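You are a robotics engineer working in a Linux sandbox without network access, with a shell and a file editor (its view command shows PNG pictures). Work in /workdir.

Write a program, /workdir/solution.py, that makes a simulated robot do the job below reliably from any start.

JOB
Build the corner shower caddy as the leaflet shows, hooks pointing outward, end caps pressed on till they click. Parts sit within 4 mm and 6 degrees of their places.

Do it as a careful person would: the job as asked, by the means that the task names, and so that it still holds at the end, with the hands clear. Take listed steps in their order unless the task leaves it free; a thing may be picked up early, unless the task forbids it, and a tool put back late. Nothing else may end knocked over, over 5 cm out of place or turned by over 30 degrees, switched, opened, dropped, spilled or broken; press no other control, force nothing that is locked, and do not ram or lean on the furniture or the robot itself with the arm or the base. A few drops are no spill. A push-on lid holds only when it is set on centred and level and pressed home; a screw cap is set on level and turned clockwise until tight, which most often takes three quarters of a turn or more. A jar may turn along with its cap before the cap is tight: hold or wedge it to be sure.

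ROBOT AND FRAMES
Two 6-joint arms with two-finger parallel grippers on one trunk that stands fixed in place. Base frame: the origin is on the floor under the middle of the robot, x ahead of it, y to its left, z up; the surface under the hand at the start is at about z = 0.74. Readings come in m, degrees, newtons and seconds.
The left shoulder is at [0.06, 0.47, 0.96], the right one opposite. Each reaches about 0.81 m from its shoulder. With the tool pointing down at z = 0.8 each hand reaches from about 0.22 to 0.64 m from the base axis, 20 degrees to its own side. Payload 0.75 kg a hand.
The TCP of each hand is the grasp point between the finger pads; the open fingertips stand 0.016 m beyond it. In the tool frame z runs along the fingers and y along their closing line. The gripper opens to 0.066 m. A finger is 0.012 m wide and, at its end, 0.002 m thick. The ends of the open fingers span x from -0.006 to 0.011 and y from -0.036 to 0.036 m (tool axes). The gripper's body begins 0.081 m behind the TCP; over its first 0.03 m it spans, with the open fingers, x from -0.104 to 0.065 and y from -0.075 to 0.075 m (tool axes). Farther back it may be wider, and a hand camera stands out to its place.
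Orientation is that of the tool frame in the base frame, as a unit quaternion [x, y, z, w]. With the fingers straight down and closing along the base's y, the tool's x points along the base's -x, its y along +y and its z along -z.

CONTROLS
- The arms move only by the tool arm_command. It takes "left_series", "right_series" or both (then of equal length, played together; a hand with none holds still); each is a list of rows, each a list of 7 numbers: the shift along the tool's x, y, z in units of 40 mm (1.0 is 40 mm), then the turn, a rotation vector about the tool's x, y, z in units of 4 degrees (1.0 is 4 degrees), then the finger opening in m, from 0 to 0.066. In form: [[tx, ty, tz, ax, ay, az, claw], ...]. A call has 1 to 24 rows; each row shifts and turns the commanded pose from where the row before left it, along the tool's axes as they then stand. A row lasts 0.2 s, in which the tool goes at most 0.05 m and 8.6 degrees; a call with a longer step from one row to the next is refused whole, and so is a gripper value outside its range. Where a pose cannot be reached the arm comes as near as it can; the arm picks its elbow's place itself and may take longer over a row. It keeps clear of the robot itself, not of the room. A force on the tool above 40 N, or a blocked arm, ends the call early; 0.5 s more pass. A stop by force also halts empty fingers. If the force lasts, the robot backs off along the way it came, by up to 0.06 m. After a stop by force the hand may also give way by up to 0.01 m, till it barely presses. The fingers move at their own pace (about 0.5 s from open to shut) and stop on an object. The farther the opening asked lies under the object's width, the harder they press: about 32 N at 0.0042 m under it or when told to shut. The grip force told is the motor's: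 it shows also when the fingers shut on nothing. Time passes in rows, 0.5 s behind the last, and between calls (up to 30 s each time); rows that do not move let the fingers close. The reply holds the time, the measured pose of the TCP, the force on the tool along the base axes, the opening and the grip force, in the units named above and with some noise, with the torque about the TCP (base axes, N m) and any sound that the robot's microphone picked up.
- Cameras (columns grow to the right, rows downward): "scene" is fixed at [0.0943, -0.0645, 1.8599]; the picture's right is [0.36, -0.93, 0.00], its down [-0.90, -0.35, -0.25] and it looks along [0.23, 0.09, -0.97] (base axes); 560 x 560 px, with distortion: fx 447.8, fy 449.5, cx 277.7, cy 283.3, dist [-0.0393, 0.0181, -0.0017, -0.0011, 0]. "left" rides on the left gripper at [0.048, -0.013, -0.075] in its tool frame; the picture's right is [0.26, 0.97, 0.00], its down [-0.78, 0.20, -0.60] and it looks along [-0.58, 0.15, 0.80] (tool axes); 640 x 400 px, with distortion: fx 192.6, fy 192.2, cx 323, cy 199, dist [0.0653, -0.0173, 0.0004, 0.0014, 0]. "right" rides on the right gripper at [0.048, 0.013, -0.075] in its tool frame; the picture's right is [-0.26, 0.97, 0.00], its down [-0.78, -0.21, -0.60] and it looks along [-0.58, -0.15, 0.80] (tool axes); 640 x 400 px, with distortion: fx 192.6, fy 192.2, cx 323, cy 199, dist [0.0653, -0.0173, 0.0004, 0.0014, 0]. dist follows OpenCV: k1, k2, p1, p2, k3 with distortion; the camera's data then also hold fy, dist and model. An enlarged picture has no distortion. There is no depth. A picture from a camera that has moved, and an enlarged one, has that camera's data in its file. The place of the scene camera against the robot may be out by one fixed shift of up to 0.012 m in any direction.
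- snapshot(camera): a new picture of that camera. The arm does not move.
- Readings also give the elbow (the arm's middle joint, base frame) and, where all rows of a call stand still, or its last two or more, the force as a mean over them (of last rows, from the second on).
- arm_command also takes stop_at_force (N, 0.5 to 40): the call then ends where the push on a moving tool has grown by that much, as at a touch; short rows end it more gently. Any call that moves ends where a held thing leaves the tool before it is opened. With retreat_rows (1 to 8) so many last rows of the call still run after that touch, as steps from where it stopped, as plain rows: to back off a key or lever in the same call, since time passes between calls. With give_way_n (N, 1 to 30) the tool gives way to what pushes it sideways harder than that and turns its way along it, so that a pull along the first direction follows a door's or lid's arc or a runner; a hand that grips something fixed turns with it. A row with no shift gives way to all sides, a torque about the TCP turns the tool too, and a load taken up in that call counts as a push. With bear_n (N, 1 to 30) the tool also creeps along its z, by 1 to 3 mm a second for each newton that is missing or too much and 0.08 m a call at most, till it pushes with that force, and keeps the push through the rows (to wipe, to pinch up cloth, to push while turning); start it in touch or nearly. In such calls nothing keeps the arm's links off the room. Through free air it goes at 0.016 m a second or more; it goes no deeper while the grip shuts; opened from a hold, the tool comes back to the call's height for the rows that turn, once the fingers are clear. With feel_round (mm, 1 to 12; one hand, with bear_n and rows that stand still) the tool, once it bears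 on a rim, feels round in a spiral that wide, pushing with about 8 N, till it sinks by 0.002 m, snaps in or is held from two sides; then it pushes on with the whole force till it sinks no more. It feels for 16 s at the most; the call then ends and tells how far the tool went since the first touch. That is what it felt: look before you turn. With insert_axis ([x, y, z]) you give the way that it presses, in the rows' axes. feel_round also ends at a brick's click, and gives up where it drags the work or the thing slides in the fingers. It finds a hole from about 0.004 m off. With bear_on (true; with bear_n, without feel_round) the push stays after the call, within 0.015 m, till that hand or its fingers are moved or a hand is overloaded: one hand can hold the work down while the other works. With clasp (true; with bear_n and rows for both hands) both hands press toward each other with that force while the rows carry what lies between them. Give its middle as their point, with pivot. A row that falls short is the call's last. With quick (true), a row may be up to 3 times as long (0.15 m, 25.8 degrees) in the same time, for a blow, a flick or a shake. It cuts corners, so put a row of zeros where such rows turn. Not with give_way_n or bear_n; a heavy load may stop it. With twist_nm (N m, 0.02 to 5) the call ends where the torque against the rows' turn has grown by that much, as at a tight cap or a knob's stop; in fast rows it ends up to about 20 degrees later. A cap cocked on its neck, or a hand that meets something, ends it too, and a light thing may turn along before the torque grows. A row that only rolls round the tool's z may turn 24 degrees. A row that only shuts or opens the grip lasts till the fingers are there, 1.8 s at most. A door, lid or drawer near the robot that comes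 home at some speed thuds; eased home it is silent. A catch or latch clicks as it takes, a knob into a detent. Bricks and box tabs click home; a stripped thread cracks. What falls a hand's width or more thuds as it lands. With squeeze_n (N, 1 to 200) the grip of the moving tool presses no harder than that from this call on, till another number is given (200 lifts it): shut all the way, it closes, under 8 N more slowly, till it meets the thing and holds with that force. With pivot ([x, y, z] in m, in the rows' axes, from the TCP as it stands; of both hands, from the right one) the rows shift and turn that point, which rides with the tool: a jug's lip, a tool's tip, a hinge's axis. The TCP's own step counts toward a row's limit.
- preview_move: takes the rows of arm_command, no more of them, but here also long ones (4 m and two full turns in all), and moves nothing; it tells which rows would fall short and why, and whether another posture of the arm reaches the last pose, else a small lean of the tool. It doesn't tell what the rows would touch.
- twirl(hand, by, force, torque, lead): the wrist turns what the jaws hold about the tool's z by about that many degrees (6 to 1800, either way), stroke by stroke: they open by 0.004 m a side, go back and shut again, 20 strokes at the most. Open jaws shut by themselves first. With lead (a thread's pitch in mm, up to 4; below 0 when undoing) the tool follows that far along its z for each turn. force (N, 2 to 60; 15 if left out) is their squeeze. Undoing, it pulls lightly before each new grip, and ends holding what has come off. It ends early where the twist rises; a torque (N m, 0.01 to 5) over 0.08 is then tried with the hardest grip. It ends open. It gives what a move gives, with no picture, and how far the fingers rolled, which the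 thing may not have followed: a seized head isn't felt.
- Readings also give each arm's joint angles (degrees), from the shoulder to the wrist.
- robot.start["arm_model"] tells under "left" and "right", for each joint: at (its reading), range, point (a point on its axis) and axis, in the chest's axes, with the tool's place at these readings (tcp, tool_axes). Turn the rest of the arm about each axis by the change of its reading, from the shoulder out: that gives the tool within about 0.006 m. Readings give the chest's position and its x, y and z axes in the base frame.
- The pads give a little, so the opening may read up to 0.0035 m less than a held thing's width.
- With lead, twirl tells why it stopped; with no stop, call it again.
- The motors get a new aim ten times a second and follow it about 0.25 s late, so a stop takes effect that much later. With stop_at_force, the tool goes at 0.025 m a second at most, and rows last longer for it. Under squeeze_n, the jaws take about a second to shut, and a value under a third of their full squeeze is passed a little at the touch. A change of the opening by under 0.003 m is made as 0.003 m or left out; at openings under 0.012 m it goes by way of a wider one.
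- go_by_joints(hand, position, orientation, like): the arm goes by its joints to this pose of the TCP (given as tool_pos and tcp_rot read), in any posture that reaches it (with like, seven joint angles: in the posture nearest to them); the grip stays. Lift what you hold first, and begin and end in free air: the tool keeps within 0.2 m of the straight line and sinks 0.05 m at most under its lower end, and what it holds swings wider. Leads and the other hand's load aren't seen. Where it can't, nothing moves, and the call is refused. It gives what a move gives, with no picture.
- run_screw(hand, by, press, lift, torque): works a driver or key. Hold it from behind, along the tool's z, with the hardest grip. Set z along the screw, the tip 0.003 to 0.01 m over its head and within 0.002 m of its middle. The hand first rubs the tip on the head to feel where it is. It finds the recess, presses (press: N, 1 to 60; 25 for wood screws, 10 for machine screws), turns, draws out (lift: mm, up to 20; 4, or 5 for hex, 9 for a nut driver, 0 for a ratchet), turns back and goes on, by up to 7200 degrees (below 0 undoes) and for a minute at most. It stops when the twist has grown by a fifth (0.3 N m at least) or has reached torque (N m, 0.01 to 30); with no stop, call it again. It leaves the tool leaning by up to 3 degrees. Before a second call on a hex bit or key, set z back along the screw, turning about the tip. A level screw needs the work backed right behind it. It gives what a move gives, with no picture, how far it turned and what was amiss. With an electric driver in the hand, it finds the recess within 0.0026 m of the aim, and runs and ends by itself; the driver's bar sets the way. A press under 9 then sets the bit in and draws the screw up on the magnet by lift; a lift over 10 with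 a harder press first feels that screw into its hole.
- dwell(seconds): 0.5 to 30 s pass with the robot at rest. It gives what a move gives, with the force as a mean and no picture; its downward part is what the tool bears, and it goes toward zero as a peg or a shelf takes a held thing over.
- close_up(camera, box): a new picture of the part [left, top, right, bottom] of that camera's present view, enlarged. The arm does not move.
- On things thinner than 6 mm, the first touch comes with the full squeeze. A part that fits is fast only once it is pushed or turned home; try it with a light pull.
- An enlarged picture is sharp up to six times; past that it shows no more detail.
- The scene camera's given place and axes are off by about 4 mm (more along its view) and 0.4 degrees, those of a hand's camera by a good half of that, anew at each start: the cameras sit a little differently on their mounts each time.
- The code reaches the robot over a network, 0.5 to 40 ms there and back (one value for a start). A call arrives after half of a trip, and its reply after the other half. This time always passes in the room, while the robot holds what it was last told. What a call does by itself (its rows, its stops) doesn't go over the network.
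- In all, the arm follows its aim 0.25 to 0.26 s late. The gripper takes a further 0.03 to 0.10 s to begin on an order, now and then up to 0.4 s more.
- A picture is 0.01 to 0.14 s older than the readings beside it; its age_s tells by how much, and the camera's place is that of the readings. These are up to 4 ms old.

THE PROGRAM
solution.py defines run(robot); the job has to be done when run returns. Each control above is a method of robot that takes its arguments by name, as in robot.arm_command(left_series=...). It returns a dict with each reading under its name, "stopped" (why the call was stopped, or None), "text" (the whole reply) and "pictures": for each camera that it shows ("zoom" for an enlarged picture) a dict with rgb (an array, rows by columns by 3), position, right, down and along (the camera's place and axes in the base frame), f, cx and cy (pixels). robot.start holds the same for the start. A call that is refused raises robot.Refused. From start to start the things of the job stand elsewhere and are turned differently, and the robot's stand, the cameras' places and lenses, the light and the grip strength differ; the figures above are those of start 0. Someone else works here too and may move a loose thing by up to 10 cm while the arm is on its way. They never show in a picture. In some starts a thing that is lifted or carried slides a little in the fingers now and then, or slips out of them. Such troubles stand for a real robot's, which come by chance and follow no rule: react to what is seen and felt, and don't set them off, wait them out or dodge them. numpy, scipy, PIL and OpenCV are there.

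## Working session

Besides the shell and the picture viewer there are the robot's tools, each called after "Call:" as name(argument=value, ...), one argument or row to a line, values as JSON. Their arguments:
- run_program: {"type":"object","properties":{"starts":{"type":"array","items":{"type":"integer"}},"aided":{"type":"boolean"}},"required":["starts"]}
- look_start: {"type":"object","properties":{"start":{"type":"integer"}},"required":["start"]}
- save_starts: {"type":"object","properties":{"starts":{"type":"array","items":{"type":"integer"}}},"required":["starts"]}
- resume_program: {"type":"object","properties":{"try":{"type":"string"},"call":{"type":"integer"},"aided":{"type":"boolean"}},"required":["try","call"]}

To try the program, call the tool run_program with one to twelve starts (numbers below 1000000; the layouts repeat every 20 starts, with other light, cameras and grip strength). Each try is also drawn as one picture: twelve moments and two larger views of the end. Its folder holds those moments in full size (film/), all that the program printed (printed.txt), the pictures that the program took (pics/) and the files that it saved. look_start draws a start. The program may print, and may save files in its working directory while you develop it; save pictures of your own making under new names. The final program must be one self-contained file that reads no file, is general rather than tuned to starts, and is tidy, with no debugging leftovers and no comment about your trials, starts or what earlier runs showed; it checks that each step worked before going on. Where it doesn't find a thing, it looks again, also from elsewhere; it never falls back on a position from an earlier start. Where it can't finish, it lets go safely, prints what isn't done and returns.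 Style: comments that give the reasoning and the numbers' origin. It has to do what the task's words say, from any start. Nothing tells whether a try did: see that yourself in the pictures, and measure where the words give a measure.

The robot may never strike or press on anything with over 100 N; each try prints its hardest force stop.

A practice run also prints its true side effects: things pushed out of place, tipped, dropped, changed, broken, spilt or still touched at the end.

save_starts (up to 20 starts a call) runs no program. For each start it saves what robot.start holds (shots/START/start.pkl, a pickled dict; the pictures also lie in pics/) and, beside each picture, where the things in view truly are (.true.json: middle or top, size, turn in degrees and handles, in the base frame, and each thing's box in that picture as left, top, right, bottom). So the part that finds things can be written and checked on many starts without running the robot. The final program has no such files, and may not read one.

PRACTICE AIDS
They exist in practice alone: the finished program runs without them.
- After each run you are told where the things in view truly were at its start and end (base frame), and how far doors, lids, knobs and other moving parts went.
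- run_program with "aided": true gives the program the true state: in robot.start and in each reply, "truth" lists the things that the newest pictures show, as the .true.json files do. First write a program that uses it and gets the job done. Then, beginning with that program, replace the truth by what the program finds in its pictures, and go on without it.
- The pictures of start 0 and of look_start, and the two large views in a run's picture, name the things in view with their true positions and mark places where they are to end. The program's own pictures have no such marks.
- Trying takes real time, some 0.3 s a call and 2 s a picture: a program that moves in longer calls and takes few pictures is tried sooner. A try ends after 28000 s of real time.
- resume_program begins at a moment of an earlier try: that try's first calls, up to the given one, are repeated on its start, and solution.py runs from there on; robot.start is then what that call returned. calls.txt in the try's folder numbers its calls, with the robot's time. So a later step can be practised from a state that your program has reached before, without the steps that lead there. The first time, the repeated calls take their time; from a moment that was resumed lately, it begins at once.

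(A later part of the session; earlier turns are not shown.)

```bash
cd /workdir && sed -n 1,420p dev/s6_task.py
```

```text
# ---------------------------------------------------------------------------
# Handling: ways to hold each part, and picking it up and setting it down
# ---------------------------------------------------------------------------

# A held part may slide and swivel along the pads, but hardly across them.
IN_GRIP = np.array([2.5 * MM, 0.6 * MM, 2.5 * MM, 2 * DEG, 5 * DEG, 2 * DEG])


class Hold:
    """A way to hold a part: the tool's pose on it, how wide it is there, and how far to open on the way."""

    def __init__(self, pinch, width, opening, cost, makeshift=False, give=5.0):
        self.tool, self.width, self.opening = pinch @ inv(PINCH), width, min(opening, WIDE_OPEN)
        self.cost, self.makeshift = cost, makeshift
        self.readings = max(1.0, width - give), width + give / 6  # of the opening, once the thing is held
        self.text = ((pinch[:3, 3] / MM).round(), round(180 - tilt_of(pinch)), width)  #D


def pinch_at(x, y, tips, heading, tilt):
    """The fingers close level, over (x, y) of a part, and their tips come down to the given height on it.
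    A tilt gives reach and lets the camera see under the part."""
    return aimed(np.array([x, y, tips + 6 * np.cos(tilt * DEG) + 7 * abs(np.sin(tilt * DEG))]) * MM, heading, tilt)


def holds(thing):
    """The holds from above, by which a thing can be set in its place."""
    name, found = thing.name, []

    def add(x, y, tips, heading, width, opening, best_tilt, cost=0.0, tilts=range(-20, 61, 10)):
        found.extend(Hold(pinch_at(x, y, tips, heading, tilt), width, opening, cost + ((tilt - best_tilt) / 20) ** 2)
                     for tilt in tilts)

    if name in ("base", "hook shelf", "soap shelf"):
        # By a straight wall, 80 mm from the corner, where that passes nearest to the tray's centre
        # of mass. A base that stands far off can also be taken nearer to its front.
        for side in (1, -1):
            wall = shift(0, TRAY_CORNER) @ turn("z", 45 * side) @ shift(-side * TRAY_WALL / 2)
            for along in (80, 125) if name == "base" else (80,):
                x, y, _ = apply(wall, [0, -along * MM, 0]) / MM
                tips = TRAY_FLOOR + 2 + (BASE_FEET if name == "base" else 0)
                add(x, y, tips, 90 + 45 * side, TRAY_WALL, 18, 20, (along - 80) / 15)
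    elif name.endswith("leg"):
        add(0, 0, thing.height - SPIGOT - 32, 0, 20, 36, 30, tilts=range(10, 61, 10))
    elif name == "end cap":
        add(0, 0, 14, 0, 22, 36, 25)
    elif name == "hook":
        # By the upper part of its head, well clear of the post on which it stands.
        add(0, -5, 3.5, 90, 14, 28, 10, tilts=range(-30, 61, 10))
        for side in (1, -1):
            add(0, -5, 3.5, 90 - 90 * side, 22, 36, 10, tilts=range(0, 41, 10))
    elif name == "brush pot":
        add(0, 0, 45, 0, 51, WIDE_OPEN, 25)
    elif name == "drain grid":
        # By the ends of a fin. The farther off the middle, the more room is left beside the pot.
        for fin in (4.7, 14.2, 23.6):
            add(-fin, 0, 16.5, 0, 46, 58, 25, fin / 10)
        add(-14.2, 0, 18.5, 0, 46, 58, 25, 6)  # high enough to lift it out of its pan again
    elif name == "soap":
        for back in (0, 8, 16):
            add(-back, 0, 3.5, 0, 40, 54, 25, back / 10)
    else:
        add(0, 0, 9, 0, 56, WIDE_OPEN, 20)
    return found


def makeshift_holds(thing):
    """Holds for a thing that has toppled. They leave its top free, for the other hand to take it by."""
    # Where the pinch is, the fingers' heading, and how wide the thing is there.
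    grips = {"long leg": [(0, 0, 45, 0, 20)], "short leg": [(0, 0, 22, 0, 20)], "end cap": [(0, 0, 5.5, 0, 20)],
             "brush pot": [(0, 0, 18, 0, 47)], "drain grid": [(-25, 0, 5, 0, 46)],
             # By the sides of its shank, heel or toe, or else across its crook.
             "hook": [(0, y, z, heading, 10) for y, z in ((-13.5, -21), (-14.5, -30), (-30, -29)) for heading in (90, -90)]
             + [(x, -22.4, -27, heading, 22.5) for x, heading in ((-3, 0), (3, 180))]}
    return [Hold(aimed(np.array([x, y, z]) * MM, heading, tilt) @ turn("z", roll), width, width + 12,
                 ((tilt - 80) / 25) ** 2, makeshift=True)
            for x, y, z, heading, width in grips.get(thing.name, []) for tilt in range(70, 151, 10) for roll in (0, 180)]


def rough_holds(thing):
    """Pinches from above, about level with the middle of a thing as it happens to lie, where it does not
    taper. The narrower it is there, the less it will swivel."""
    cloud, found = apply(thing.T, surface(thing.solids, 2)), []
    for heading, tilt, up, along in product(range(0, 360, 15), (0, 25), (0, 3, 6), (-12, 0, 12)):
        pinch = aimed(cloud.mean(0) + (turn("z", heading) @ shift(along, 0, up))[:3, 3], heading, tilt)
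        x, y, z = apply(inv(pinch), cloud).T / MM
        inner, outer = (y[(np.abs(x) < half) & (z < half)] for half in (4, 7))
        if len(inner) and 8 < np.ptp(outer) < min(57, np.ptp(inner) + 1):
            width = np.ptp(outer)
            found.append(Hold(inv(thing.T) @ pinch @ shift(0, outer.min() + width / 2), width, width + 10,
                              width / 4 + abs(along) / 8 + up / 3 + tilt / 25, give=12))
    return found


def pushes(thing):
    """Ways to press on a cap, its round top between the fingertips, or on a shelf beside its highest post."""
    if thing.name == "end cap":
        return [Hold(pinch_at(-9 * np.sin(tilt * DEG), 0, thing.height - 1 - tilt / 10, 0, tilt), 3, 8, (tilt / 10) ** 2)
                for tilt in range(0, 41, 5)]
    post = np.array(max(POSTS, key=lambda post: thing.T[2, :2] @ post))
    return [Hold(pinch_at(*(post - 30 * unit(post)), TRAY_FLOOR + 2, heading, tilt), 0, 0, (tilt / 20) ** 2)
            for heading in range(0, 360, 30) for tilt in range(0, 41, 10)]


def overlap(thing, T):
    """How far (mm) the fingertips of a tool at T reach down beside a thing."""
    return max(0.0, apply(thing.T, thing.cloud)[:, 2].max() - apply(T, finger_cloud(0))[:, 2].min()) / MM


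class Place:
    """Where one of some like things belongs: on what fills another place, or else on the table.
    The thing enters its seat by depth (mm), and is let go by drop (mm) above it."""

    def __init__(self, things, on, local, depth=0.0, drop=0.0):
        self.things, self.on, self.local, self.depth, self.drop = things, on, local, depth, drop
        self.thing, self.done = None, False

    @property
    def T(self):
        if not self.on:
            return self.local
        # What was dropped into its seat has play there. Half of that is made up for.
        support = self.on.thing.T
        play = (self.on.T - support)[:3, 3] * [1, 1, 0] * bool(self.on.drop)
        return pose(play / 2) @ support @ self.local

    def take(self, thing, done):
        self.thing, self.done = thing, done

    def holds_well(self, thing):
        """Well within the job's 4 mm and 6 degrees. A shelf that leans is cocked; a hook leans by 4 degrees of itself."""
        return np.all(deviation(thing, thing.T, self.T) < [2.5, 3, 2 if "shelf" in thing.name else 5.3, 5])


class Handler:
    def __init__(self, bench):
        self.bench = bench
        self.setbacks = 0  # mishaps since the job last got on

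    @staticmethod
    def effort(arm, T, opening, obstacles, height=45.0):
        """How awkward it is to come down on T from a height (mm): tight, near a joint's limit,
        or bearing on the soft forearm roll."""
        # A plan keeps a little in hand, since a thing never sits in the fingers quite as planned.
        spare = 3 if arm.held else 0
        if abs(T[2, 1]) > (0.7 if arm.held else 0.45):
            return np.inf  # the fingers have to close about level
        ease = min(arm.ease(T), arm.ease(lifted(T, height)) + 6) + spare
        if ease < 1:
            return np.inf
        q = arm.joints_for(T)
        gap = arm.clearance(q, opening) - 4
        for over in (lifted(T, up) for up in (0, 25, 55, 90)):
            gap = min(gap, room(obstacles, apply(over, finger_cloud(opening))),
                      room(obstacles, apply(over, HAND_CLOUD)) - 3)
        return np.inf if gap + spare / 3 < 1.8 else 12 / gap + 15 / (ease + 3) + (q[3] / 90) ** 2 + (q[5] / 120) ** 2

    def best_turn(self, arm, thing, T, tool, opening, obstacles):
        height = max(45, (apply(T, thing.cloud)[:, 2].max() - (T @ tool @ PINCH)[2, 3]) / MM + 30)
        return min(((self.effort(arm, T @ turned @ tool, opening, obstacles, height), turned)
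                    for turned in thing.likenesses), key=lambda option: option[0])

    def choose(self, thing, start, goal, arms, options=None, beside=()):
        """The best arm, hold and turn for taking a thing from one pose, with these clouds beside it, to another.
        After mishaps, chance has a say, so that the same thing is not tried over and over."""
        obstacles, own = self.bench.obstacles(thing), cKDTree(thing.cloud)
        at_start = self.bench.obstacles(thing, beside) if beside else obstacles
        least, best = np.inf, None
        for hold in sorted(options or holds(thing), key=lambda hold: hold.cost):
            if own.query(apply(hold.tool, HAND_CLOUD))[0].min() < 7 * MM:
                continue
            for arm in arms:
                cost, turned = self.best_turn(arm, thing, start, hold.tool, hold.opening, at_start)
                cost += hold.cost + 2 * max(0, self.setbacks - 1) * self.bench.estimate.random.random()
                if cost < least:
                    cost += self.best_turn(arm, thing, goal, hold.tool, hold.width + 5, obstacles)[0]
                if cost < least:
                    least, best = cost, (arm, hold, turned)
        best and dev.note(' choose', thing.name, least, best and (best[0].side, best[1].text))  #D
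        return best

    def approach(self, thing, arm, hold, turned):
        """Look closely at a thing from just above it, and bring the open fingers to it. Returns their goal."""
        bench, was = self.bench, thing.T
        T = was @ turned @ hold.tool
        bench.travel(arm, lifted(T, overlap(thing, T) + 22), hold.opening)
        for doubt in (spread(1.5, 0.2, 0.2, 1.5), spread(5, 2, 3, 4)):
            thing.loosen(doubt)
            views = bench.inspect(thing, [arm])
            dev.look(bench, views, thing, 'pick')  #D
            if bench.agreement(views, [thing]) > (0.56 if thing in bench.trays else 0.62):
                break
        else:
            moved_with_holder = thing.parent in bench.holders and bench.agreement(views, bench.group(thing.parent)) < 0.4
            if thing is not bench.other(arm).held:
                bench.lose(thing.parent if moved_with_holder else thing)
            raise Mishap(f"the {thing.name} is not where it was")
        if length(thing.T[:3, 3] - was[:3, 3]) > 0.02:
            raise Mishap(f"the {thing.name} has moved")
        T = thing.T @ turned @ hold.tool
        arm.settle(lifted(T, overlap(thing, T) + 6), PINCH[:3, 3], 1.2)
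        for height in np.linspace(overlap(thing, T) + 6, 0, 2 + int(overlap(thing, T) / 16))[1:]:
            arm.slide(lifted(T, height))
            if arm.miss(T, PINCH[:3, 3])[2] > height + 4.5:
                raise Mishap(f"the fingers met something on their way to the {thing.name}")
        return T

    def pick(self, thing, arm, hold, turned):
        T = self.approach(thing, arm, hold, turned)
        dev.note('  at grasp', arm.miss(T, PINCH[:3, 3]))  #D
        thing.seats = [(thing.parent, thing.T)]
        arm.set_fingers(0)
        dev.note('  width', arm.width, hold.width, arm.miss(T, PINCH[:3, 3]), arm.reply[arm.side + '_gripper_force'])  #D
        if not hold.readings[0] < arm.width < hold.readings[1]:
            arm.set_fingers(hold.opening)
            raise Mishap(f"the fingers missed the {thing.name}")
        # The pads centre the thing and turn it square to them; along them it stays as it was.
        slip = to_vector(inv(arm.hand.T @ PINCH) @ T @ PINCH) * [1, 0, 1, 0, 1, 0]
        arm.grip.put(arm.hand, arm.hand.T @ PINCH @ from_vector(slip), IN_GRIP)
        thing.put(arm.grip, arm.grip.T @ inv(turned @ hold.tool @ PINCH), np.zeros(6))
        arm.held, arm.hold = thing, hold

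    def hand_over(self, giver, goal):
        """Hold out upright what was picked up lying, for the other hand to take it from above."""
        bench, thing, taker = self.bench, giver.held, self.bench.other(giver)
        obstacles, side = bench.obstacles(), np.sign(taker.shoulder[1])
        dev.note('HAND OVER', thing.name)  #D

        def cost(T):
            sunk = lifted(T, -25)  # the arm sags
            if room(obstacles, apply(sunk, thing.cloud)) < 10:
                return np.inf
            return self.effort(giver, giver.tool_for(sunk), giver.width, obstacles) + 5 * T[2, 3]

        def plan_for(T):
            return self.choose(thing, T, goal, [taker], beside=bench.bulk(giver, giver.tool_for(T)))

        offers = sorted((pose((0.42, side * y, z)) @ turn("z", yaw) for y in (0.03, 0.12)
                         for z in np.arange(0.88, 1.13, 0.04) for yaw in range(0, 360, 15)), key=cost)
        offer = next((T for T in offers[:20] if cost(T) < np.inf and plan_for(T)), None)
        if offer is not None:
            dev.note('  offer', offer[:3, 3], cost(offer), giver.joints_for(giver.tool_for(offer)))  #D
            bench.stand_by(taker, offer[:3, 3])
            bench.travel(giver, giver.tool_for(offer))
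            giver.settle(giver.tool_for(offer), giver.load_point, 3)
            giver.grip.loosen(IN_GRIP)
            giver.hand.loosen(np.r_[0 * LASTING, 4 * PASSING])  # little is known about such postures
            views = bench.inspect(thing, bench.arms)
            dev.look(bench, views, thing, 'offer')  #D
        plan = offer is not None and bench.agreement(views, [thing]) > 0.5 and plan_for(thing.T)
        if not plan:
            raise Mishap(f"the {thing.name} cannot be handed over")
        self.pick(thing, *plan)
        giver.held = None
        giver.set_fingers(giver.hold.opening)
        giver.slide(giver.hand.T @ shift(z=-50))

    def let_go(self, arm, on=None):
        """Open as wide as there is room, and draw the fingers up clear of the thing."""
        thing, arm.held = arm.held, None
        thing.put(on, thing.T, spread(2, 2, 2, 3))
        arm.relax()
        obstacles = self.bench.obstacles(without=thing)
        spare = [more for more in (10, 13, 16) if room(obstacles, apply(arm.hand.T, finger_cloud(arm.width + more))) > 2]
        arm.set_fingers(arm.width + max(spare, default=7))
        arm.slide(lifted(arm.hand.T, overlap(thing, arm.hand.T) + 20))

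    @staticmethod
    def lower(arm, T, point, start, end):
        """Lower a point of the tool between two heights over its place at T, till something bears it.
        The joints give, so a few millimetres of lag are a few newtons. Returns the height reached."""
        height = reached = start
        while height > end:
            entered = height < start - 5
            step = min(5.5 if entered else 3, height - end)
            arm.follow([arm.joints_for(lifted(T, height - share * step)) for share in (0.7, 1)])
            height -= step
            reached = arm.miss(T, point)[2]
            dev.note('    lower', height, arm.miss(T, point), arm.reply[arm.side + '_wrist_force'])  #D
            if reached - height > (4 if entered else 2.8):
                break
        return reached

    def coax(self, arm, T, place):
        """Let a hook down into its socket. The shelf tips under a third of a newton there, far less than
        the arm can feel. So the wrist goes round in small circles, which find the hole and keep the pin
        from binding, and the shelf is watched. Returns whether the hook went in."""
        bench, hook, shelf = self.bench, arm.held, place.on.thing
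        angles = np.linspace(0, 4 * np.pi, 13)
        circles = np.pad(np.c_[np.cos(angles), np.sin(angles)], ((0, 1), (3, 1)))
        height, sag = HOOK_PIN + 2, 1.5  # circling also frees the arm's own joints, and lets it sink
        for goal in (10, 5, 1, 0):
            for radius in (0.25, 0.5):  # degrees: 1 and 2 mm at the fingertips
                heights = np.interp(np.arange(len(circles)), [0, 9], [height, goal + sag])
                arm.follow([arm.joints_for(lifted(T, up)) for up in heights] + radius * circles)
                height = heights[-1]
                shelf.loosen(spread(0.3, 1.5, 2.5, 0.3))
                arm.grip.loosen(IN_GRIP / 3)
                views = bench.inspect(shelf, bench.arms, others=[hook])
                sag = np.clip(height - arm.miss(T, arm.load_point)[2], 0, 5)
                dev.look(bench, views, shelf, 'coax')  #D
                dev.note('    coax', goal, radius, arm.miss(T, arm.load_point), tilt_of(shelf.T), deviation(hook, hook.T, place.T))  #D
                if np.all(deviation(hook, hook.T, place.T)[:2] < [2, 1.2]):
                    return True
                if tilt_of(shelf.T) < 1.3 and bench.agreement(views, [shelf]) > 0.6:
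                    break
            else:
                return False
        return deviation(hook, hook.T, place.T)[1] < 3

    def insert(self, arm, T, place):
        if arm.held in self.bench.hooks and place.on:
            return self.coax(arm, T, place)
        # A cap stops 2 mm short, on its catch.
        return self.lower(arm, T, arm.load_point, place.depth + 3, place.drop or -2) < place.drop + 3.5

    def deliver(self, arm, place):
        """Carry the held thing over its place, line it up by eye and lower it into its seat."""
        bench, thing = self.bench, arm.held
        cost, turned = self.best_turn(arm, thing, lifted(place.T, place.drop), inv(thing.T) @ arm.hand.T,
                                      arm.width + 4, bench.obstacles())
        if cost == np.inf:
            raise Mishap(f"the {thing.name} lies awkwardly in the fingers")
        # A hook hangs down farther than its pin, and has to be lined up before it passes the socket.
        hanging = max(place.depth, (place.T[2, 3] - apply(place.T, thing.cloud)[:, 2].min()) / MM)
        thing.seats[1:] = [(place.on and place.on.thing, place.T @ turned)]
        bench.travel(arm, arm.tool_for(lifted(place.T @ turned, hanging + 20)))
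        arm.grip.loosen(IN_GRIP)
        caddy, height, blind = bench.group(bench.base) if place.on else [], hanging + 3, 0
        for attempt in range(8):
            seat = apply(place.T, thing.cloud[thing.cloud[:, 2] < 0.01])
            views = bench.inspect(thing, bench.arms if caddy else [arm], seat, caddy)
            dev.look(bench, views, thing, 'hover')  #D
            if caddy and min(bench.agreement(views, [thing]), bench.agreement(views, caddy)) < 0.5:
                # Either the thing has slid in the fingers, or the caddy has been pushed.
                blind += 1
                if blind > 2:
                    break
                arm.grip.loosen(2.5 * blind * IN_GRIP)
                bench.base.loosen(blind * spread(4, 0, 0, 2))
                continue
            over = lifted(place.T @ turned, height)
            off = deviation(thing, thing.T, over)
            if arm.ease(arm.tool_for(lifted(over, 14))) < -6:
                raise Mishap(f"the {thing.name} has turned too far in the fingers")
            dev.note('  hover', off, 'grip', to_vector(inv(PINCH) @ arm.grip.anchor @ arm.grip.offset) / spread(1, 1, 1, 1), 'width', arm.width)  #D
            if np.any(off > [0.9, 2, 1, 0.7]):
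                arm.settle(arm.tool_for(over), arm.load_point, 0.8 if caddy else 3, fresh=not attempt)
            height = place.depth + 3
            if not caddy or np.all(off < [2, 3, 2, 1.5]):
                if self.insert(arm, arm.tool_for(place.T @ turned), place):
                    return
                arm.settle(arm.tool_for(over), arm.load_point, fresh=False)
            arm.grip.loosen(IN_GRIP / 2)
        raise Mishap(f"the {thing.name} does not go in")

    def press(self, arm, forces):
        """Push straight down, harder and harder, till a snap is heard. Each joint is aimed as far
        beyond its place as it will give under that force; what still strays sideways is taken back."""
        start, stray = arm.hand.T, np.zeros(3)
        give = arm.jacobian(arm.q)[:3].T @ (start[:3, :3].T @ -UP) / STIFFNESS / DEG
        for force in forces:
            if arm.snaps or length(arm.miss(start, PINCH[:3, 3])) > 8:
                break
            try:
                arm.follow([arm.joints_for(shift(*-stray) @ start) + force * give] * 2)
            except Mishap:
                break  # the robot's own force limit; the fingers have to open before the hand rises
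            stray[:2] += 0.7 * arm.miss(start, PINCH[:3, 3])[:2]
            dev.note('    press', force, arm.miss(start, PINCH[:3, 3]), arm.reply[arm.side + '_wrist_force'])  #D


# ---------------------------------------------------------------------------
# The job, in the order of the leaflet
# ---------------------------------------------------------------------------

class Fitter(Handler):
    def __init__(self, bench):
        super().__init__(bench)
        self.site = Place([bench.base], None, None)
        long_legs = [Place(bench.long_legs, self.site, shift(*post, PAD_TOP), PEG_TOP - PAD_TOP) for post in POSTS]
        hook_shelf = Place([bench.hook_shelf], self.site, shift(z=PAD_TOP + LONG_LEG), SPIGOT)
        short_legs = [Place(bench.short_legs, leg, shift(z=LONG_LEG + BUSH_TOP), SPIGOT - BUSH_TOP) for leg in long_legs]
        soap_shelf = Place([bench.soap_shelf], self.site, lifted(hook_shelf.local, BUSH_TOP + SHORT_LEG), SPIGOT)
        soap_pan = Place([bench.soap_pan], soap_shelf, shift(0, SOAP_SEAT_Y, TRAY_FLOOR), 6)
        # The fingers do not fit between the grid and its pan, so they stop at the pan's rim.
        grid = Place([bench.grid], soap_pan, shift(z=GRID_SEAT), 16, drop=1.5)
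        self.places = [
            Place([bench.drip_pan], self.site, shift(0, DRIP_SEAT_Y, BASE_FEET + TRAY_FLOOR), 6),
            *long_legs,
            hook_shelf,
            *(Place(bench.hooks, hook_shelf, socket, HOOK_PIN) for socket in SOCKETS),
            *short_legs,
            soap_shelf,
            *(Place(bench.caps, leg, shift(z=SHORT_LEG + BUSH_TOP), SPIGOT - BUSH_TOP) for leg in short_legs),
            soap_pan,
            Place([bench.pot], soap_shelf, shift(0, POT_SEAT_Y, TRAY_FLOOR), 6),
            grid,
            Place([bench.soap], grid, shift(z=GRID_HEIGHT), 1, drop=0.5)]  # pressed down, it would skid

    def choose_site(self):
        """Where to build: midway between the arms and as near as the table and the large things allow."""
        bench, base = self.bench, self.bench.base
        front = min(apply(thing.T, thing.cloud)[:, 0].min() for thing in bench.things)
        staying = [*bench.holders, bench.hook_shelf, bench.soap_shelf]
        obstacles = cKDTree(np.concatenate([apply(thing.T, thing.cloud) for thing in staying]))

        def cost(T):
            gaps = [obstacles.query(apply(between(base.T, T, k / 4), base.cloud[::8]), distance_upper_bound=0.04)[0].min()
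                    for k in range(1, 5)]
            return T[0, 3] + 1.3 * abs(T[1, 3]) + 10 * (max(0, 0.032 - gaps[-1]) + max(0, 0.02 - min(gaps)))

        nearest = max(0.39, front + 0.09)
        self.site.local = min((pose((nearest + x, y, TABLE_Z)) @ turn("z", -90) for x in np.arange(0, 0.07, 0.01)
                               for y in np.arange(-0.06, 0.061, 0.01)), key=cost)
        dev.note('site', self.site.T[:3, 3] * 1000, cost(self.site.T))  #D

    def in_the_way(self):
        """The cells in which the middle of a small part would hinder the base, or be hard to get at later."""
```

```bash
cd /workdir && sed -n 420,723p dev/s6_task.py
```

```text
        """The cells in which the middle of a small part would hinder the base, or be hard to get at later."""
        base = self.bench.base
        there = apply(self.site.T, base.cloud)
        return footprint(there, 100) | footprint(np.r_[there, apply(base.T, base.cloud)], 60)

    def spots(self, thing, arm, rest):
        """Poses on the free table for a thing that rests this way, the handiest for this arm first."""
        table = cv2.morphologyEx(self.bench.table.astype(np.uint8), cv2.MORPH_CLOSE, np.ones((5, 5)))
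        taken = cv2.erode(table, np.ones((7, 7)), borderValue=0) == 0  # 12 mm from the edge
        for other in self.bench.standing():
            if other is not thing:
                taken |= footprint(apply(other.T, other.cloud), 8 + other.height / 4)
        found, forbidden = [], self.in_the_way()
        for yaw in range(0, 360 if tilt_of(rest) > 1 else thing.period or 1, 30):
            # The fingers need 20 mm on each long side.
            shape = stencil(apply(turn("z", yaw) @ rest, np.r_[thing.cloud + [0, 0.02, 0], thing.cloud - [0, 0.02, 0]]))
            free = (cv2.dilate(taken.astype(np.uint8), shape) == 0) & ~forbidden
            for point in PLAN[::2, ::2][free[::2, ::2]]:
                # At half reach and askew to the arm, a thing can be taken with the hand at any tilt.
                cost = (length(point - thing.T[:3, 3]) + 2 * abs(length((point - arm.shoulder)[:2]) - 0.4)
                        + abs(abs(wrap(yaw - arm.bearing(point), 180)) - 55) / 400)
                found.append((cost, point, yaw))
        chosen = []
        for _, point, yaw in sorted(found, key=lambda spot: spot[0]):
            if len(chosen) < 10 and all(length(point - p) > 0.04 or abs(yaw - y) > 50 for p, y in chosen):
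                chosen.append((point, yaw))
        return [pose(point) @ turn("z", yaw) @ rest for point, yaw in chosen]

    def set_down(self, arm, T):
        thing = arm.held
        self.deliver(arm, Place([thing], None, T, 1))
        self.let_go(arm)
        thing.put(None, T, spread(3, 0.2, 0.1, 4))

    def put_aside(self, thing, goal):
        """Stand a thing on a free spot from which it can later be taken to its goal."""
        bench = self.bench
        dev.note('ASIDE', thing.name)  #D
        for arm in sorted(bench.arms, key=lambda arm: length(arm.shoulder - thing.T[:3, 3])):
            for T in self.spots(thing, arm, thing.rests()[0]) if self.choose(thing, thing.T, thing.T, [arm]) else ():
                plan = self.choose(thing, thing.T, T, [arm])
                if plan and (goal is None or self.choose(thing, T, goal, bench.arms)):
                    dev.note('  spot', T[:3, 3], yaw_of(T), T[2, :3], goal is None)  #D
                    bench.retire(bench.other(arm))
                    self.pick(thing, *plan)
                    return self.set_down(arm, T)
        plan = thing.fallen and self.choose(thing, thing.T, thing.T, bench.arms, rough_holds(thing))
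        if not plan:
            if thing.fallen:
                bench.lose(thing)  # it may not lie as it seemed to
            raise Mishap(f"there is no way to take the {thing.name} where it has to go")
        dev.note('ROUGH', thing.name)  #D
        bench.retire(bench.other(plan[0]))
        self.pick(thing, *plan)
        self.unload(plan[0])
        bench.seek()

    def unload(self, arm):
        """Set down what the hand holds where that is easiest: upright, or else lying, or else
        leaning towards its underside or just as it is, so that it tips over by itself."""
        bench, thing, obstacles = self.bench, arm.held, self.bench.obstacles()
        bench.retire(bench.other(arm))
        leans = [between(thing.T, flat(thing.T), lean / max(35, tilt_of(thing.T)))[:3, :3] for lean in (35, 0)]
        rests, tool = thing.rests(), inv(thing.T) @ arm.hand.T
        ways = [(0, rests[0])] + [(4, rest) for rest in rests[1:] if apply(rest - rests[0], thing.middle)[2] < MM]
        ways += [(cost, pose(-(thing.cloud @ R[2]).min() * UP, R)) for cost, R in zip((8, 12), leans)]
        cost, tips_over, T = min(((cost + self.best_turn(arm, thing, T, tool, arm.width + 4, obstacles)[0], cost > 4, T)
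                                  for cost, rest in ways for T in self.spots(thing, arm, rest)),
                                 key=lambda option: option[0], default=(np.inf, False, None))
        if cost == np.inf:
            raise Mishap(f"there is no room to set the {thing.name} down")
        self.set_down(arm, T)
        if tips_over:
            bench.lose(thing)

    def draw_base(self):
        """The arms cannot work on the base where it stands. It is too heavy to lift by its rim, so the
        small parts are cleared away and it is slid along the table, as far as one hold allows."""
        bench, base = self.bench, self.bench.base
        for thing in (bench.pot, bench.soap, bench.grid, bench.soap_pan, bench.drip_pan):
            if (self.in_the_way() & footprint(thing.T[None, :3, 3], 0)).any():
                return self.put_aside(thing, None)
        dev.note('BASE')  #D
        for share in (1, 0.7, 0.4):
            goal = between(base.T, self.site.T, share)
            plan = self.choose(base, base.T, goal, bench.arms)
            if plan:
                break
        else:
            raise Mishap("there is no way to hold the base")
        arm = plan[0]
        bench.stand_by(bench.other(arm), self.site.T[:3, 3])
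        self.pick(base, *plan)
        T = arm.tool_for(goal)
        T[2, 3] = arm.hand.T[2, 3]
        arm.slide(T, 10)
        for _ in range(2):
            arm.follow(np.linspace(arm.wish, arm.wish + 0.8 * (arm.joints_for(T) - arm.q), 4)[1:])
        self.let_go(arm)
        base.put(None, flat(base.T), spread(6, 0.2, 0.1, 4))
        self.check_base()
        dev.note('  CHECK base', deviation(base, base.T, self.site.T))  #D

    def check_base(self):
        """See where the base has got to, with all that stands on it. Returns the views."""
        bench, base = self.bench, self.bench.base
        caddy = bench.group(base)
        views = bench.inspect(base, bench.arms, np.concatenate([apply(thing.T, thing.cloud) for thing in caddy]), caddy)
        dev.look(bench, views, base, 'check')  #D
        if max(bench.agreement(views, caddy), bench.agreement(views, [base])) < 0.5:
            if len(caddy) == 1:
                bench.lose(base)
            raise Mishap("the base is not where it should be")
        if np.all(deviation(base, base.T, self.site.T) < [15, 3, 3, 6]):
            self.site.take(base, True)
        return views

    def fit(self, place):
        """Fetch a thing for this place, and set it in."""
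        bench = self.bench
        dev.note('FIT', place.things[0].name)  #D
        arm, goal = next((arm for arm in bench.arms if arm.held), None), lifted(place.T, place.drop)
        if not arm:
            loose = [thing for thing in place.things if all(thing is not other.thing for other in self.places)]
            thing = min(loose, key=lambda thing: (not thing.fallen, length(thing.T[:3, 3] - place.T[:3, 3])))
            if place.holds_well(thing):  # it has slipped out right into its place
                self.watch()
                place.take(thing, thing not in bench.caps)
                return self.check(place)
            plan = self.choose(thing, thing.T, goal, bench.arms)
            if not plan and tilt_of(thing.T) > 30:
                plan = self.choose(thing, thing.T, thing.T, bench.arms, makeshift_holds(thing))
            if not plan:
                self.setbacks += 1
                return self.put_aside(thing, goal)
            arm = plan[0]
            if self.from_the_middle()[0] is not arm:
                bench.stand_by(bench.other(arm), place.T[:3, 3])
            self.pick(thing, *plan)
            arm.slide(lifted(arm.hand.T, 25), 6)
        if arm.hold.makeshift:
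            return self.hand_over(arm, goal)
        thing, arm.snaps = arm.held, 0
        bench.stand_by(bench.other(arm), place.T[:3, 3])
        self.deliver(arm, place)
        if thing in bench.caps:
            self.press(arm, range(6, 23, 4))  # at more than that, the pads slide down the cap
        place.take(thing, arm.snaps > 0 or thing not in bench.caps)
        self.let_go(arm, place.on.thing)
        if thing in bench.hooks:
            self.check(place.on)
        self.check(place)

    def press_home(self, place):
        """Press from above on a cap that has not yet clicked, or on a shelf that has cocked on its posts."""
        bench, thing = self.bench, place.thing
        dev.note('PRESS HOME', thing.name)  #D
        plan = self.choose(thing, thing.T, thing.T, bench.arms, pushes(thing))
        if not plan:
            raise Mishap(f"there is no way to press on the {thing.name}")
        arm, hold, _ = plan
        bench.stand_by(bench.other(arm), place.T[:3, 3])
        arm.snaps = 0
        self.approach(thing, *plan)
        if thing in bench.caps:
            self.press(arm, range(8, 41, 4))
        else:
            T = place.T @ hold.tool
            self.lower(arm, T, PINCH[:3, 3], arm.miss(T, PINCH[:3, 3])[2], -5)
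        arm.relax()
        arm.slide(lifted(arm.hand.T, overlap(thing, arm.hand.T) + 20))
        self.check(place)
        place.done = arm.snaps > 0 or thing not in bench.caps
        if not place.done:
            raise Mishap("an end cap does not click")

    def check(self, place):
        """See that a thing sits right."""
        bench, thing = self.bench, place.thing
        seated = min((place.T @ turned for turned in thing.likenesses), key=lambda T: abs(yaw_of(inv(T) @ thing.T)))
        bench.base.loosen(spread(1, 0, 0, 0.5))
        for doubt in (spread(1, 2, 1.5, 2), spread(4, 8, 6, 6)):
            thing.put(place.on.thing, seated, doubt)
            views = bench.inspect(thing, bench.arms, others=bench.group(bench.base))
            dev.look(bench, views, thing, 'check')  #D
            if bench.agreement(views, [thing]) > 0.58:
                break
        else:
            bench.lose(thing)
        off = deviation(thing, thing.T, place.T)
        dev.note('  CHECK', thing.name, off)  #D
        if not (thing.known and place.holds_well(thing)):
            # A shelf that has only cocked is first pressed home. All else is fitted afresh.
            if not (place.done and thing.known and thing in bench.trays and off[0] < 8):
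                place.thing = None
            place.done = False
            raise Mishap(f"the {thing.name} does not sit right")

    def from_the_middle(self):
        """Both arms, the one nearer to the caddy first."""
        return sorted(self.bench.arms, key=lambda arm: length(arm.hand.T[:2, 3] - self.bench.base.T[:2, 3]))

    def watch(self):
        """Turn both hands' cameras on the caddy."""
        middle = np.mean([thing.T[:3, 3] for thing in self.bench.group(self.bench.base)], 0)
        for arm in self.from_the_middle():
            self.bench.stand_by(arm, middle + 0.03 * UP)

    def review(self):
        """Look the caddy over from both sides, and look closer at what seems to have left its place."""
        bench = self.bench
        dev.note('REVIEW')  #D
        self.watch()
        bench.base.loosen(spread(3, 0, 0, 1.5) * (1 + self.setbacks) ** 1.5)
        views = self.check_base()
        # The shelves come first, as they carry or hide most of the rest.
        for place in sorted(self.places, key=lambda place: place.thing not in bench.trays):
            if place.done and place.thing.rides_on(bench.base) and place.on.done:
                share, count = bench.support(views, [place.thing])
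                dev.note('   review', place.thing.name, share, count)  #D
                if count[0] > 30 and share[0] < 0.5:
                    self.check(place)

    def recover(self):
        """After a mishap: back off, see what the hands still hold, and find what has gone astray."""
        bench = self.bench
        for arm in sorted(bench.arms, key=lambda arm: -arm.hand.T[2, 3]):
            if arm.held and arm.width < EMPTY:
                bench.lose(arm.held)
                arm.held = None
            elif arm.held is bench.base:
                self.let_go(arm)
                bench.lose(bench.base)
            arm.slide(lifted(arm.hand.T, 30 * (arm.hand.T[2, 3] < 1.17)))
            # A thing that is due gets a second go as it is held, before it is gripped afresh.
            if arm.held and not (self.site.thing and arm.held in self.due().things and self.setbacks % 3):
                self.unload(arm)
        bench.seek()
        if self.site.thing and not any(arm.held for arm in bench.arms):
            self.review()

    def due(self):
        return next((place for place in self.places if not place.done), None)

    def step(self):
        """Do the next thing that is to be done. Returns whether that was the last."""
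        place = self.due()
        dev.snap(self.bench, 'step', self)  #D
        if self.site.local is None:
            self.bench.survey()
            self.choose_site()
        elif not self.site.thing:
            self.draw_base()
        elif not place:
            self.review()
        elif place.thing:
            self.press_home(place)
        else:
            self.fit(place)
        return not place

    def build(self):
        """Work on till the job is done, or till eight mishaps in a row have not let it get on."""
        upset, most = False, 0
        while self.setbacks < 8:
            try:
                if upset:
                    self.recover()
                    upset = False
                if self.step():
                    return
            except Mishap as mishap:
                print("Mishap:", mishap)
                dev.note('MISHAP', mishap)  #D
                self.setbacks += 2 if upset and self.bench.missing() else 1
                upset = True
                dev.snap(self.bench, 'mishap', self)  #D
            done = sum(place.done for place in [self.site, *self.places])
            if done > most:
                most, self.setbacks = done, 0

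    def leave(self):
        """Set down whatever is still held, take the hands clear, and say how things stand."""
        for arm in sorted(self.bench.arms, key=lambda arm: not arm.held):
            try:
                if arm.held is self.bench.base:
                    self.let_go(arm)
                elif arm.held and arm.width > EMPTY:
                    self.unload(arm)
                arm.held = None
                self.bench.retire(arm)
            except Mishap as mishap:
                print("Mishap:", mishap)
        undone = [place.things[0].name for place in self.places if not place.done]
        print("Not done: " + ", ".join(undone) if undone else "The caddy is built.")


def run(robot):
    bench = Bench(robot)
    for arm in bench.arms:
        bench.calibrate(arm)
    fitter = Fitter(bench)
    fitter.build()
    fitter.leave()
```

```bash
cd /workdir && sed -n 268,380p dev/s5_world.py; echo ------; cat dev/s4_arm.py
```

```text
    def find(self, thing, arm, view):
        """Look for a thing anywhere in this wide view, and make sure of it in a close-up.
        What looks right but is partly hidden is noted as a lead for a later look."""
        start, group = self.estimate.save(), self.group(thing)
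        for patch in self.guesses(thing, view):
            fits = []
            for T in patch:
                thing.put(None, T, spread(80, 0.2, 0.1, 8))
                self.estimate.pin((view, group), 7)
                fits.append((self.match([view], group, group, reaches=(7, 4), enough=0.6), self.estimate.save()))
                self.estimate.restore(start)
            fits = [state for agreement, state in sorted(fits, key=lambda fit: -fit[0]) if agreement > 0.45]
            if fits and self.confirm(thing, arm, view, fits):
                return self.mark_known(thing)
            self.estimate.restore(start)

    def confirm(self, thing, arm, view, fits):
        self.estimate.restore(fits[0])
        group = self.group(thing)
        cloud = np.concatenate([apply(member.T, member.cloud[::3]) for member in group])
        pixels = view.pixels(apply(inv(view.T), cloud))
        columns, rows = pixels[view.inside(pixels)].astype(int).T
        if np.sum(~outline(view, [arm.fingers])[rows, columns]) < 0.95 * len(cloud):
            dev.note('   try lead', thing.name, thing.T[:2, 3])  #D
            self.leads.append((thing, thing.T[:3, 3]))
            return False
        near, results = self.close_up(arm, cloud, 16), []
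        for state in fits:
            self.estimate.restore(state)
            thing.loosen(spread(4, 0, 0, 3))
            results.append((self.match([near], self.known() + group, group), self.estimate.save()))
            if results[-1][0] > 0.75:
                break
        agreement, state = max(results, key=lambda result: result[0])
        self.estimate.restore(state)
        dev.note('   CONFIRM', thing.name, agreement, thing.T[:3, 3], round(tilt_of(thing.T)))  #D
        dev.show([near], self.known() + group, self, 'find')  #D
        # A true fit bears out about 0.85 of the edges, a look-alike up to 0.58. But the grid's fins
        # are faint from some sides, and a round thing fits many a blob.
        return agreement > (0.58 if thing is self.grid else 0.66 if thing.period else 0.73)

    def find_in_seat(self, thing, arm):
        """A thing that slips out over a seat mostly drops into it, upright or leaning, or stands beside it."""
        start, (parent, T) = self.estimate.save(), thing.seats.pop()
        view = self.close_up(arm, apply(T, thing.cloud), 25 + thing.height / 4)
        for doubt in (spread(1, 1.5, 1.5, 2), spread(4, 6, 5, 6), spread(3, 6, 14, 10), spread(18, 6, 1, 10)):
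            thing.put(parent, T, doubt)
            self.match([view], self.known() + [thing], [thing], self.standing())
            dev.note('   SEAT', thing.name, self.agreement([view], [thing]), deviation(thing, thing.T, T))  #D
            dev.show([view], self.known() + [thing], self, 'seat')  #D
            if self.agreement([view], [thing]) > 0.7:
                return self.mark_known(thing)
            self.estimate.restore(start)

    def unexplained(self, thing, view):
        """From -1 to 1: how well each pixel suits a thing's colour; 0 where something known accounts for that."""
        accounted = outline(view, self.scenery(view), thing.colour) | outline(view, [arm.fingers for arm in self.arms])
        telling = view.valid & (cv2.dilate(accounted.astype(np.uint8), np.ones((5, 5))) == 0)
        return np.float32(np.clip(5 * resemblance(self.contrast(view)[0], thing.colour) - 4, -1, 1) * telling)

    def stray_patches(self, thing, view):
        """Points behind the unexplained patches of a thing's colour and size, the nearest to where it fell first."""
        mask = cv2.morphologyEx(np.uint8(self.unexplained(thing, view) > 0.5), cv2.MORPH_CLOSE, np.ones((5, 5)))
        stats, pixels = (part[1:] for part in cv2.connectedComponentsWithStats(mask)[2:])
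        rays = np.c_[(pixels - view.centre) / view.f, np.ones(len(pixels))] @ view.T[:3, :3].T
        depth = np.minimum(cast(view, self.scenery(view), pixels)[0],
                           (view.T[2, 3] - TABLE_Z) / np.maximum(-rays[:, 2], 0.1))
        points = view.T[:3, 3] + depth[:, None] * rays
        size = np.sqrt(stats[:, cv2.CC_STAT_AREA]) * depth / view.f / thing.size
        points = points[(size > 0.3) & (size < 2.2) & (depth > 0.15) & self.well_seen(view, points)]
        away = length((points - thing.T[:3, 3])[:, :2])
        return points[np.argsort(away)][np.sort(away) < 0.4]

    def silhouette(self, thing, view, point):
        """Like unexplained, but nothing speaks against the thing where it would be hidden, or if it is a mirror."""
        pixels = np.stack(np.meshgrid(*(np.arange(2, size, 4) for size in view.size)), -1)
        depth = cast(view, self.scenery(view), pixels.reshape(-1, 2))[0].reshape(pixels.shape[:2])
        hidden = np.float32((depth < apply(inv(view.T), point)[2]) | (thing.colour is STEEL))
        return np.maximum(self.unexplained(thing, view), cv2.resize(hidden, view.valid.shape[::-1]) - 1)

    def tumbles(self, thing, views, point):
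        """Of many ways in which a thing might lie or lean with its middle near a point, the few that suit
        the views best, by its edges and by how well it fills the patch of its colour."""
        random, rests = self.estimate.random, [np.eye(4), *thing.rests(8)]
        shifts = random.normal(0, 1.5 * MM + np.ptp(thing.cloud, 0).mean() / 10, (200, 3))
        patches = [self.silhouette(thing, view, point) for view in views]

        def leant(T, degrees):
            middle = pose(apply(T, thing.middle))
            return middle @ from_vector(np.r_[0, 0, 0, random.normal(0, degrees * DEG, 3)]) @ inv(middle) @ T

        def thrown(rest):
            T = leant(turn("z", random.uniform(0, 360)) @ rest, random.choice([2, 2, 18, 70]))
            return pose(point - apply(T, thing.middle)) @ T

        def rated(T):
            thing.put(None, T, np.zeros(6))
            edges, filling = np.zeros((2, len(shifts)))
            for view, patch in zip(views, patches):
                lines = Lines(view, [thing], spacing=8.0, probe=2.5)
                covered = 8 * np.argwhere(outline(view, [thing], thing.colour)[::8, ::8].T)
                if len(lines.points) and len(covered):
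                    moves = shifts @ view.T[:3, :2] * lines.scale / MM
                    edges += lines.score(lines.pixels[:, None] + moves, 4.5) / np.sqrt(len(lines.points))
                    filling += cv2.remap(patch, np.float32(covered[:, None] + moves), None, cv2.INTER_NEAREST).sum(0)
            scores = edges * np.maximum(filling, 1)
            # Where the pictures leave it open, a thing more likely rests than leans.
            steady = max(rest[2, :3] @ T[2, :3] for rest in rests)
            return scores.max() * (1 + 0.1 * steady ** 60), pose(shifts[scores.argmax()]) @ T

        found, best = [rated(thrown(rests[trial % len(rests)])) for trial in range(1600)], []
        for degrees in (0, 8, 4):
            found += [rated(leant(T, degrees)) for T in best for _ in range(15)]
------


# ---------------------------------------------------------------------------
# The arms. Joints, in degrees: waist, shoulder, elbow, forearm roll, wrist, tool roll
# ---------------------------------------------------------------------------

# Link lengths from robot.start["arm_model"]. The elbow sits a little ahead of the upper arm.
LINKS = [np.eye(4), np.eye(4), shift(59.55, 0, 300), shift(z=300), np.eye(4), shift(z=199.7)]
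AXES = "zyyzyz"
UPPER_ARM, FOREARM, HAND_LENGTH, CRANK = 0.30585, 0.3, 0.1997, 11.227
# The joints' ranges, kept off the straight elbow and the straight wrist, and the narrower ones to plan in.
ENDS = np.array([[-170, -100, 19, -172, 5, -172], [170, 69, 175, 172, 123, 172]])
LOWEST, HIGHEST = np.array([-120, -60, 30, -150, 18, -160]), np.array([120, 66, 165, 150, 118, 160])
# Friction leaves each joint this far short of its aim, and it gives like a spring (N m / rad).
# Both come from the readings while a joint is swept to and fro, or pressed against the table.
LAG = np.array([0.2, 0.85, 0.22, 0.22, 0.2, 0.3])
STIFFNESS = np.array([50.0, 250.0, 340.0, 12.0, 110.0, 6.0])
# How far the true hand may be from the read one, as pictures from many postures show. Lasting:
# each joint's zero, the shoulder's place and the tool's seat. Passing: what changes with posture.
LASTING = np.r_[np.array([0.7, 0.2, 0.2, 2, 1.5, 2.5]) * DEG, np.array([4.5, 2.5, 1]) * MM, spread(0.5, 0.5, 0.4, 0.2)]
PASSING = spread(1, 1, 0.2, 0.2)
WIDE_OPEN, EMPTY = 66.0, 0.8  # mm; a tray's wall, the thinnest thing held, reads about 2


class Mishap(Exception):
    """A step went wrong in a way that another go may mend."""


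class Arm:
    def __init__(self, robot, side, estimate):
        self.robot, self.side = robot, side
        self.shoulder = np.array([0.06, 0.47 if side == "left" else -0.47, 0.96])
        self.hand = Body(estimate, HAND, unknowns=len(LASTING) + len(PASSING))
        self.hand.loosen(np.r_[LASTING, PASSING])
        self.fingers = Body(estimate, parent=self.hand, unknowns=0)
        self.camera, self.grip = Body(estimate), Body(estimate)
        self.q, self.width, self.held, self.hold, self.snaps = np.zeros(6), None, None, None, 0
        self.read(robot.start)
        picture = robot.start["pictures"][side]
        axes = Rotation.from_matrix(np.transpose([picture[axis] for axis in ("right", "down", "along")]))
        self.camera.put(self.hand, pose(picture["position"], axes.as_matrix()), np.zeros(6))
        self.grip.put(self.hand, self.hand.T @ PINCH, np.zeros(6))
        # The robot is sent aim = wish + trim + lag, the lag on the side to which each joint last went.
        self.sent, self.wish, self.trim, self.heading = self.hand.anchor, self.q, np.zeros(6), np.zeros(6)
        self.opening = WIDE_OPEN

    def halted(self, why):
        """After a stop, or a row that fell short, the robot aims at where it has got to."""
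        self.sent, self.wish, self.trim, self.heading = self.hand.anchor, self.q, np.zeros(6), np.zeros(6)
        return Mishap(f"the {self.side} arm {why}")

    def frames(self, q):
        frames = [pose(self.shoulder)]
        for link, axis, angle in zip(LINKS, AXES, q):
            frames.append(frames[-1] @ link @ turn(axis, angle))
        return frames[1:]

    def jacobian(self, q):
        """Shift and turn of the tool, in its own axes, for a radian of each joint."""
        frames = self.frames(q)
        joints = [inv(frames[-1]) @ frame for frame in frames]
        axes = np.array([joint[:3, "xyz".index(axis)] for joint, axis in zip(joints, AXES)])
        return np.c_[np.cross([joint[:3, 3] for joint in joints], axes), axes].T

    def solve(self, T):
        """Joint angles, elbow up, at which the tool reads T. Out of reach the elbow comes out nearly straight."""
        wrist = T[:3, 3] - HAND_LENGTH * T[:3, 2] - self.shoulder
        span = np.clip(length(wrist), 0.02, UPPER_ARM + FOREARM - 2.5 * MM)
        waist = np.arctan2(wrist[1], wrist[0]) / DEG
        lean = (np.arctan2(length(wrist[:2]), wrist[2])
                - np.arccos((UPPER_ARM ** 2 + span ** 2 - FOREARM ** 2) / (2 * UPPER_ARM * span))) / DEG
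        bend = np.arccos((span ** 2 - UPPER_ARM ** 2 - FOREARM ** 2) / (2 * UPPER_ARM * FOREARM)) / DEG
        R = turn("y", -lean - bend) @ turn("z", -waist) @ T
        hand = np.arctan2([R[1, 2], length(R[:2, 2]), R[2, 1]], [R[0, 2], R[2, 2], -R[2, 0]]) / DEG
        return np.r_[waist, lean - CRANK, bend + CRANK, hand]

    def error_basis(self, q):
        shoulder = np.r_[self.frames(q)[-1][:3, :3].T, np.zeros((3, 3))]
        return np.c_[self.jacobian(q), shoulder, np.eye(6), np.eye(6)]

    def joints_for(self, T):
        """Joint angles at which the tool truly is at T."""
        q = self.solve(T @ inv(self.hand.offset))
        for _ in range(2):
            q = self.solve(T @ inv(from_vector(self.error_basis(q) @ self.hand.estimate.state[self.hand.slot])))
        return q

    def clearance(self, q, opening=WIDE_OPEN):
        """The gap (mm) between the hand and the robot's stand or the room. The stand is a beam with a round
        foot for each arm, as large as preview_move has them. Beyond the ends of the table may be a wall."""
        x, y, z = apply(self.frames(q)[-1], np.r_[HAND_CLOUD, finger_cloud(opening)[::4]]).T
        feet = np.hypot(x - self.shoulder[0], np.abs(y) - abs(self.shoulder[1])) - 0.107
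        return np.min([np.maximum(x - 0.174, z - 0.829), np.maximum(feet, z - 0.888), 0.71 - np.abs(y)]) / MM

    def ease(self, T):
        """Degrees left to the nearest joint limit at T; below zero it cannot be taken."""
        q = self.joints_for(T)
        return min((q - LOWEST).min(), (HIGHEST - q).min())

    def bearing(self, point):
        """The direction from the shoulder to a point, in degrees."""
        return np.arctan2(point[1] - self.shoulder[1], point[0] - self.shoulder[0]) / DEG

    def tool_for(self, T):
        """Where the tool has to be for what it holds to be at T."""
        return T @ inv(self.held.T) @ self.hand.T

    @property
    def load_point(self):
        """The origin of what is held, in the tool's axes."""
        return (inv(self.hand.T) @ self.held.T)[:3, 3]

    def read(self, reply):
        self.hand.anchor = pose(reply[self.side + "_tool_pos"],
                                Rotation.from_quat(reply[self.side + "_tcp_rot"]).as_matrix())
        q = self.solve(self.hand.anchor)
        # What was learnt about the passing errors wears off as the joints travel.
        keep = np.exp(-0.02 - length(q - self.q) / 60)
        self.hand.fade(np.r_[np.ones(len(LASTING)), np.full(len(PASSING), keep)], np.r_[LASTING, PASSING])
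        self.q, self.hand.basis = q, self.error_basis(q)
        width = reply[self.side + "_grip_width"] / MM
        if width != self.width:
            self.width, self.fingers.solids = width, finger_solids(width)
        self.snaps += "snap" in reply["text"]
        self.reply = reply

    def follow(self, path, opening=None):
        """Go through these joint angles, one row for each."""
        self.opening = self.opening if opening is None else float(np.clip(opening, 0, WIDE_OPEN))
        rows = []
        for q in path:
            self.heading = np.clip(self.heading + (q - self.wish) / 0.1, -1, 1)
            self.wish = q
            aim = self.frames(np.clip(q + self.trim + LAG * self.heading, *ENDS))[-1]
            step = to_vector(inv(self.sent) @ aim)
            pieces = 1 + int(max(length(step[:3]) / 0.048, length(step[3:]) / (8.3 * DEG)))
            for left in range(pieces, 0, -1):
                step = to_vector(inv(self.sent) @ aim) / left
                self.sent = self.sent @ from_vector(step)
                rows.append([*(step[:3] / 0.04).tolist(), *(step[3:] / (4 * DEG)).tolist(), self.opening * MM])
        for first in range(0, len(rows), 24):
            try:
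                self.read(self.robot.arm_command(**{self.side + "_series": rows[first:first + 24]}))
            except self.robot.Refused as refusal:
                raise self.halted(f"was refused a move: {refusal}") from refusal
            if self.reply["stopped"]:
                raise self.halted(self.reply["stopped"])
            if "out of reach" in self.reply["text"]:
                raise self.halted("fell short")
            if self.held and self.width < EMPTY:
                raise Mishap(f"the {self.held.name} has left the fingers")

    def set_fingers(self, opening):
        self.follow([self.wish] * 2, opening)

    def line(self, start, end, spacing):
        """Joint angles every so many mm along the tool's straight way. A joint that comes to its end stays there."""
        shares = np.linspace(0, 1, 2 + int(length(end[:3, 3] - start[:3, 3]) / MM / spacing))
        path = np.array([self.joints_for(between(start, end, share)) for share in shares])
        return np.clip(np.unwrap(path * DEG, axis=0) / DEG, *ENDS)

    def go(self, stops, pace, opening=None):
        """Move through these joint angles, pace (mm) in a row, and ease off at both ends."""
        stops = np.array([self.wish, *stops])
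        tools = [self.frames(q)[-1] for q in stops]
        legs = [max(length(a[:3, 3] - b[:3, 3]) / MM, 5 * np.abs(p - q).max(), 1e-3)
                for a, b, p, q in zip(tools, tools[1:], stops, stops[1:])]
        marks = np.r_[0, np.cumsum(legs)]
        rows = int(np.ceil(marks[-1] / pace + min(1.5, marks[-1] / pace / 2)))
        speed = np.minimum(np.minimum(np.arange(1, rows + 1), np.arange(rows, 0, -1)), 2.5)
        along = np.cumsum(speed) / speed.sum() * marks[-1]
        self.follow(np.transpose([np.interp(along, marks, angles) for angles in stops.T]), opening)

    def miss(self, T, point):
        """How far (mm) a point given in the tool's axes is from where the tool at T would have it."""
        return (apply(self.hand.T, point) - apply(T, point)) / MM

    def settle(self, T, point, within=0.8, fresh=True):
        """Bring a point of the tool to its place. Friction stops the joints at much the same spot
        each time they come the same way, so come down a few times and trim the aim by the mean miss."""
        q, inward = self.joints_for(T), -np.sign(self.shoulder[1])
        rise = self.joints_for(lifted(T, 14)) - q
        back = np.where(np.abs(rise) > 0.7, rise, 0.7 * np.array([inward, -1, -1, inward, 1, inward]))
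        for gain in (1.0 if fresh else 0.4, 0.6, 0.4, 0.3, 0.3, 0.3):
            self.follow([q + share * back for share in (0.5, 1, 0.6, 0.3, 0.1, 0)])
            self.trim += gain * np.clip(q - self.q, -3, 3)
            miss = self.miss(T, point)
            if gain < 1 and length(miss[:2]) < within and abs(miss[2]) < 1.5:
                break
        # Joints that need not move for the way down rest best in the middle of their friction.
        self.heading[[0, 3, 5]] *= np.abs(rise[[0, 3, 5]]) > 0.3

    def slide(self, T, pace=8.0):
        """Move straight to T."""
        self.go(self.line(self.frames(self.wish)[-1] @ self.hand.offset, T, 15)[1:], pace)

    def relax(self):
        """Stop pushing: wish for the place where the arm is."""
        self.follow([(self.wish + self.q) / 2, self.q])
```

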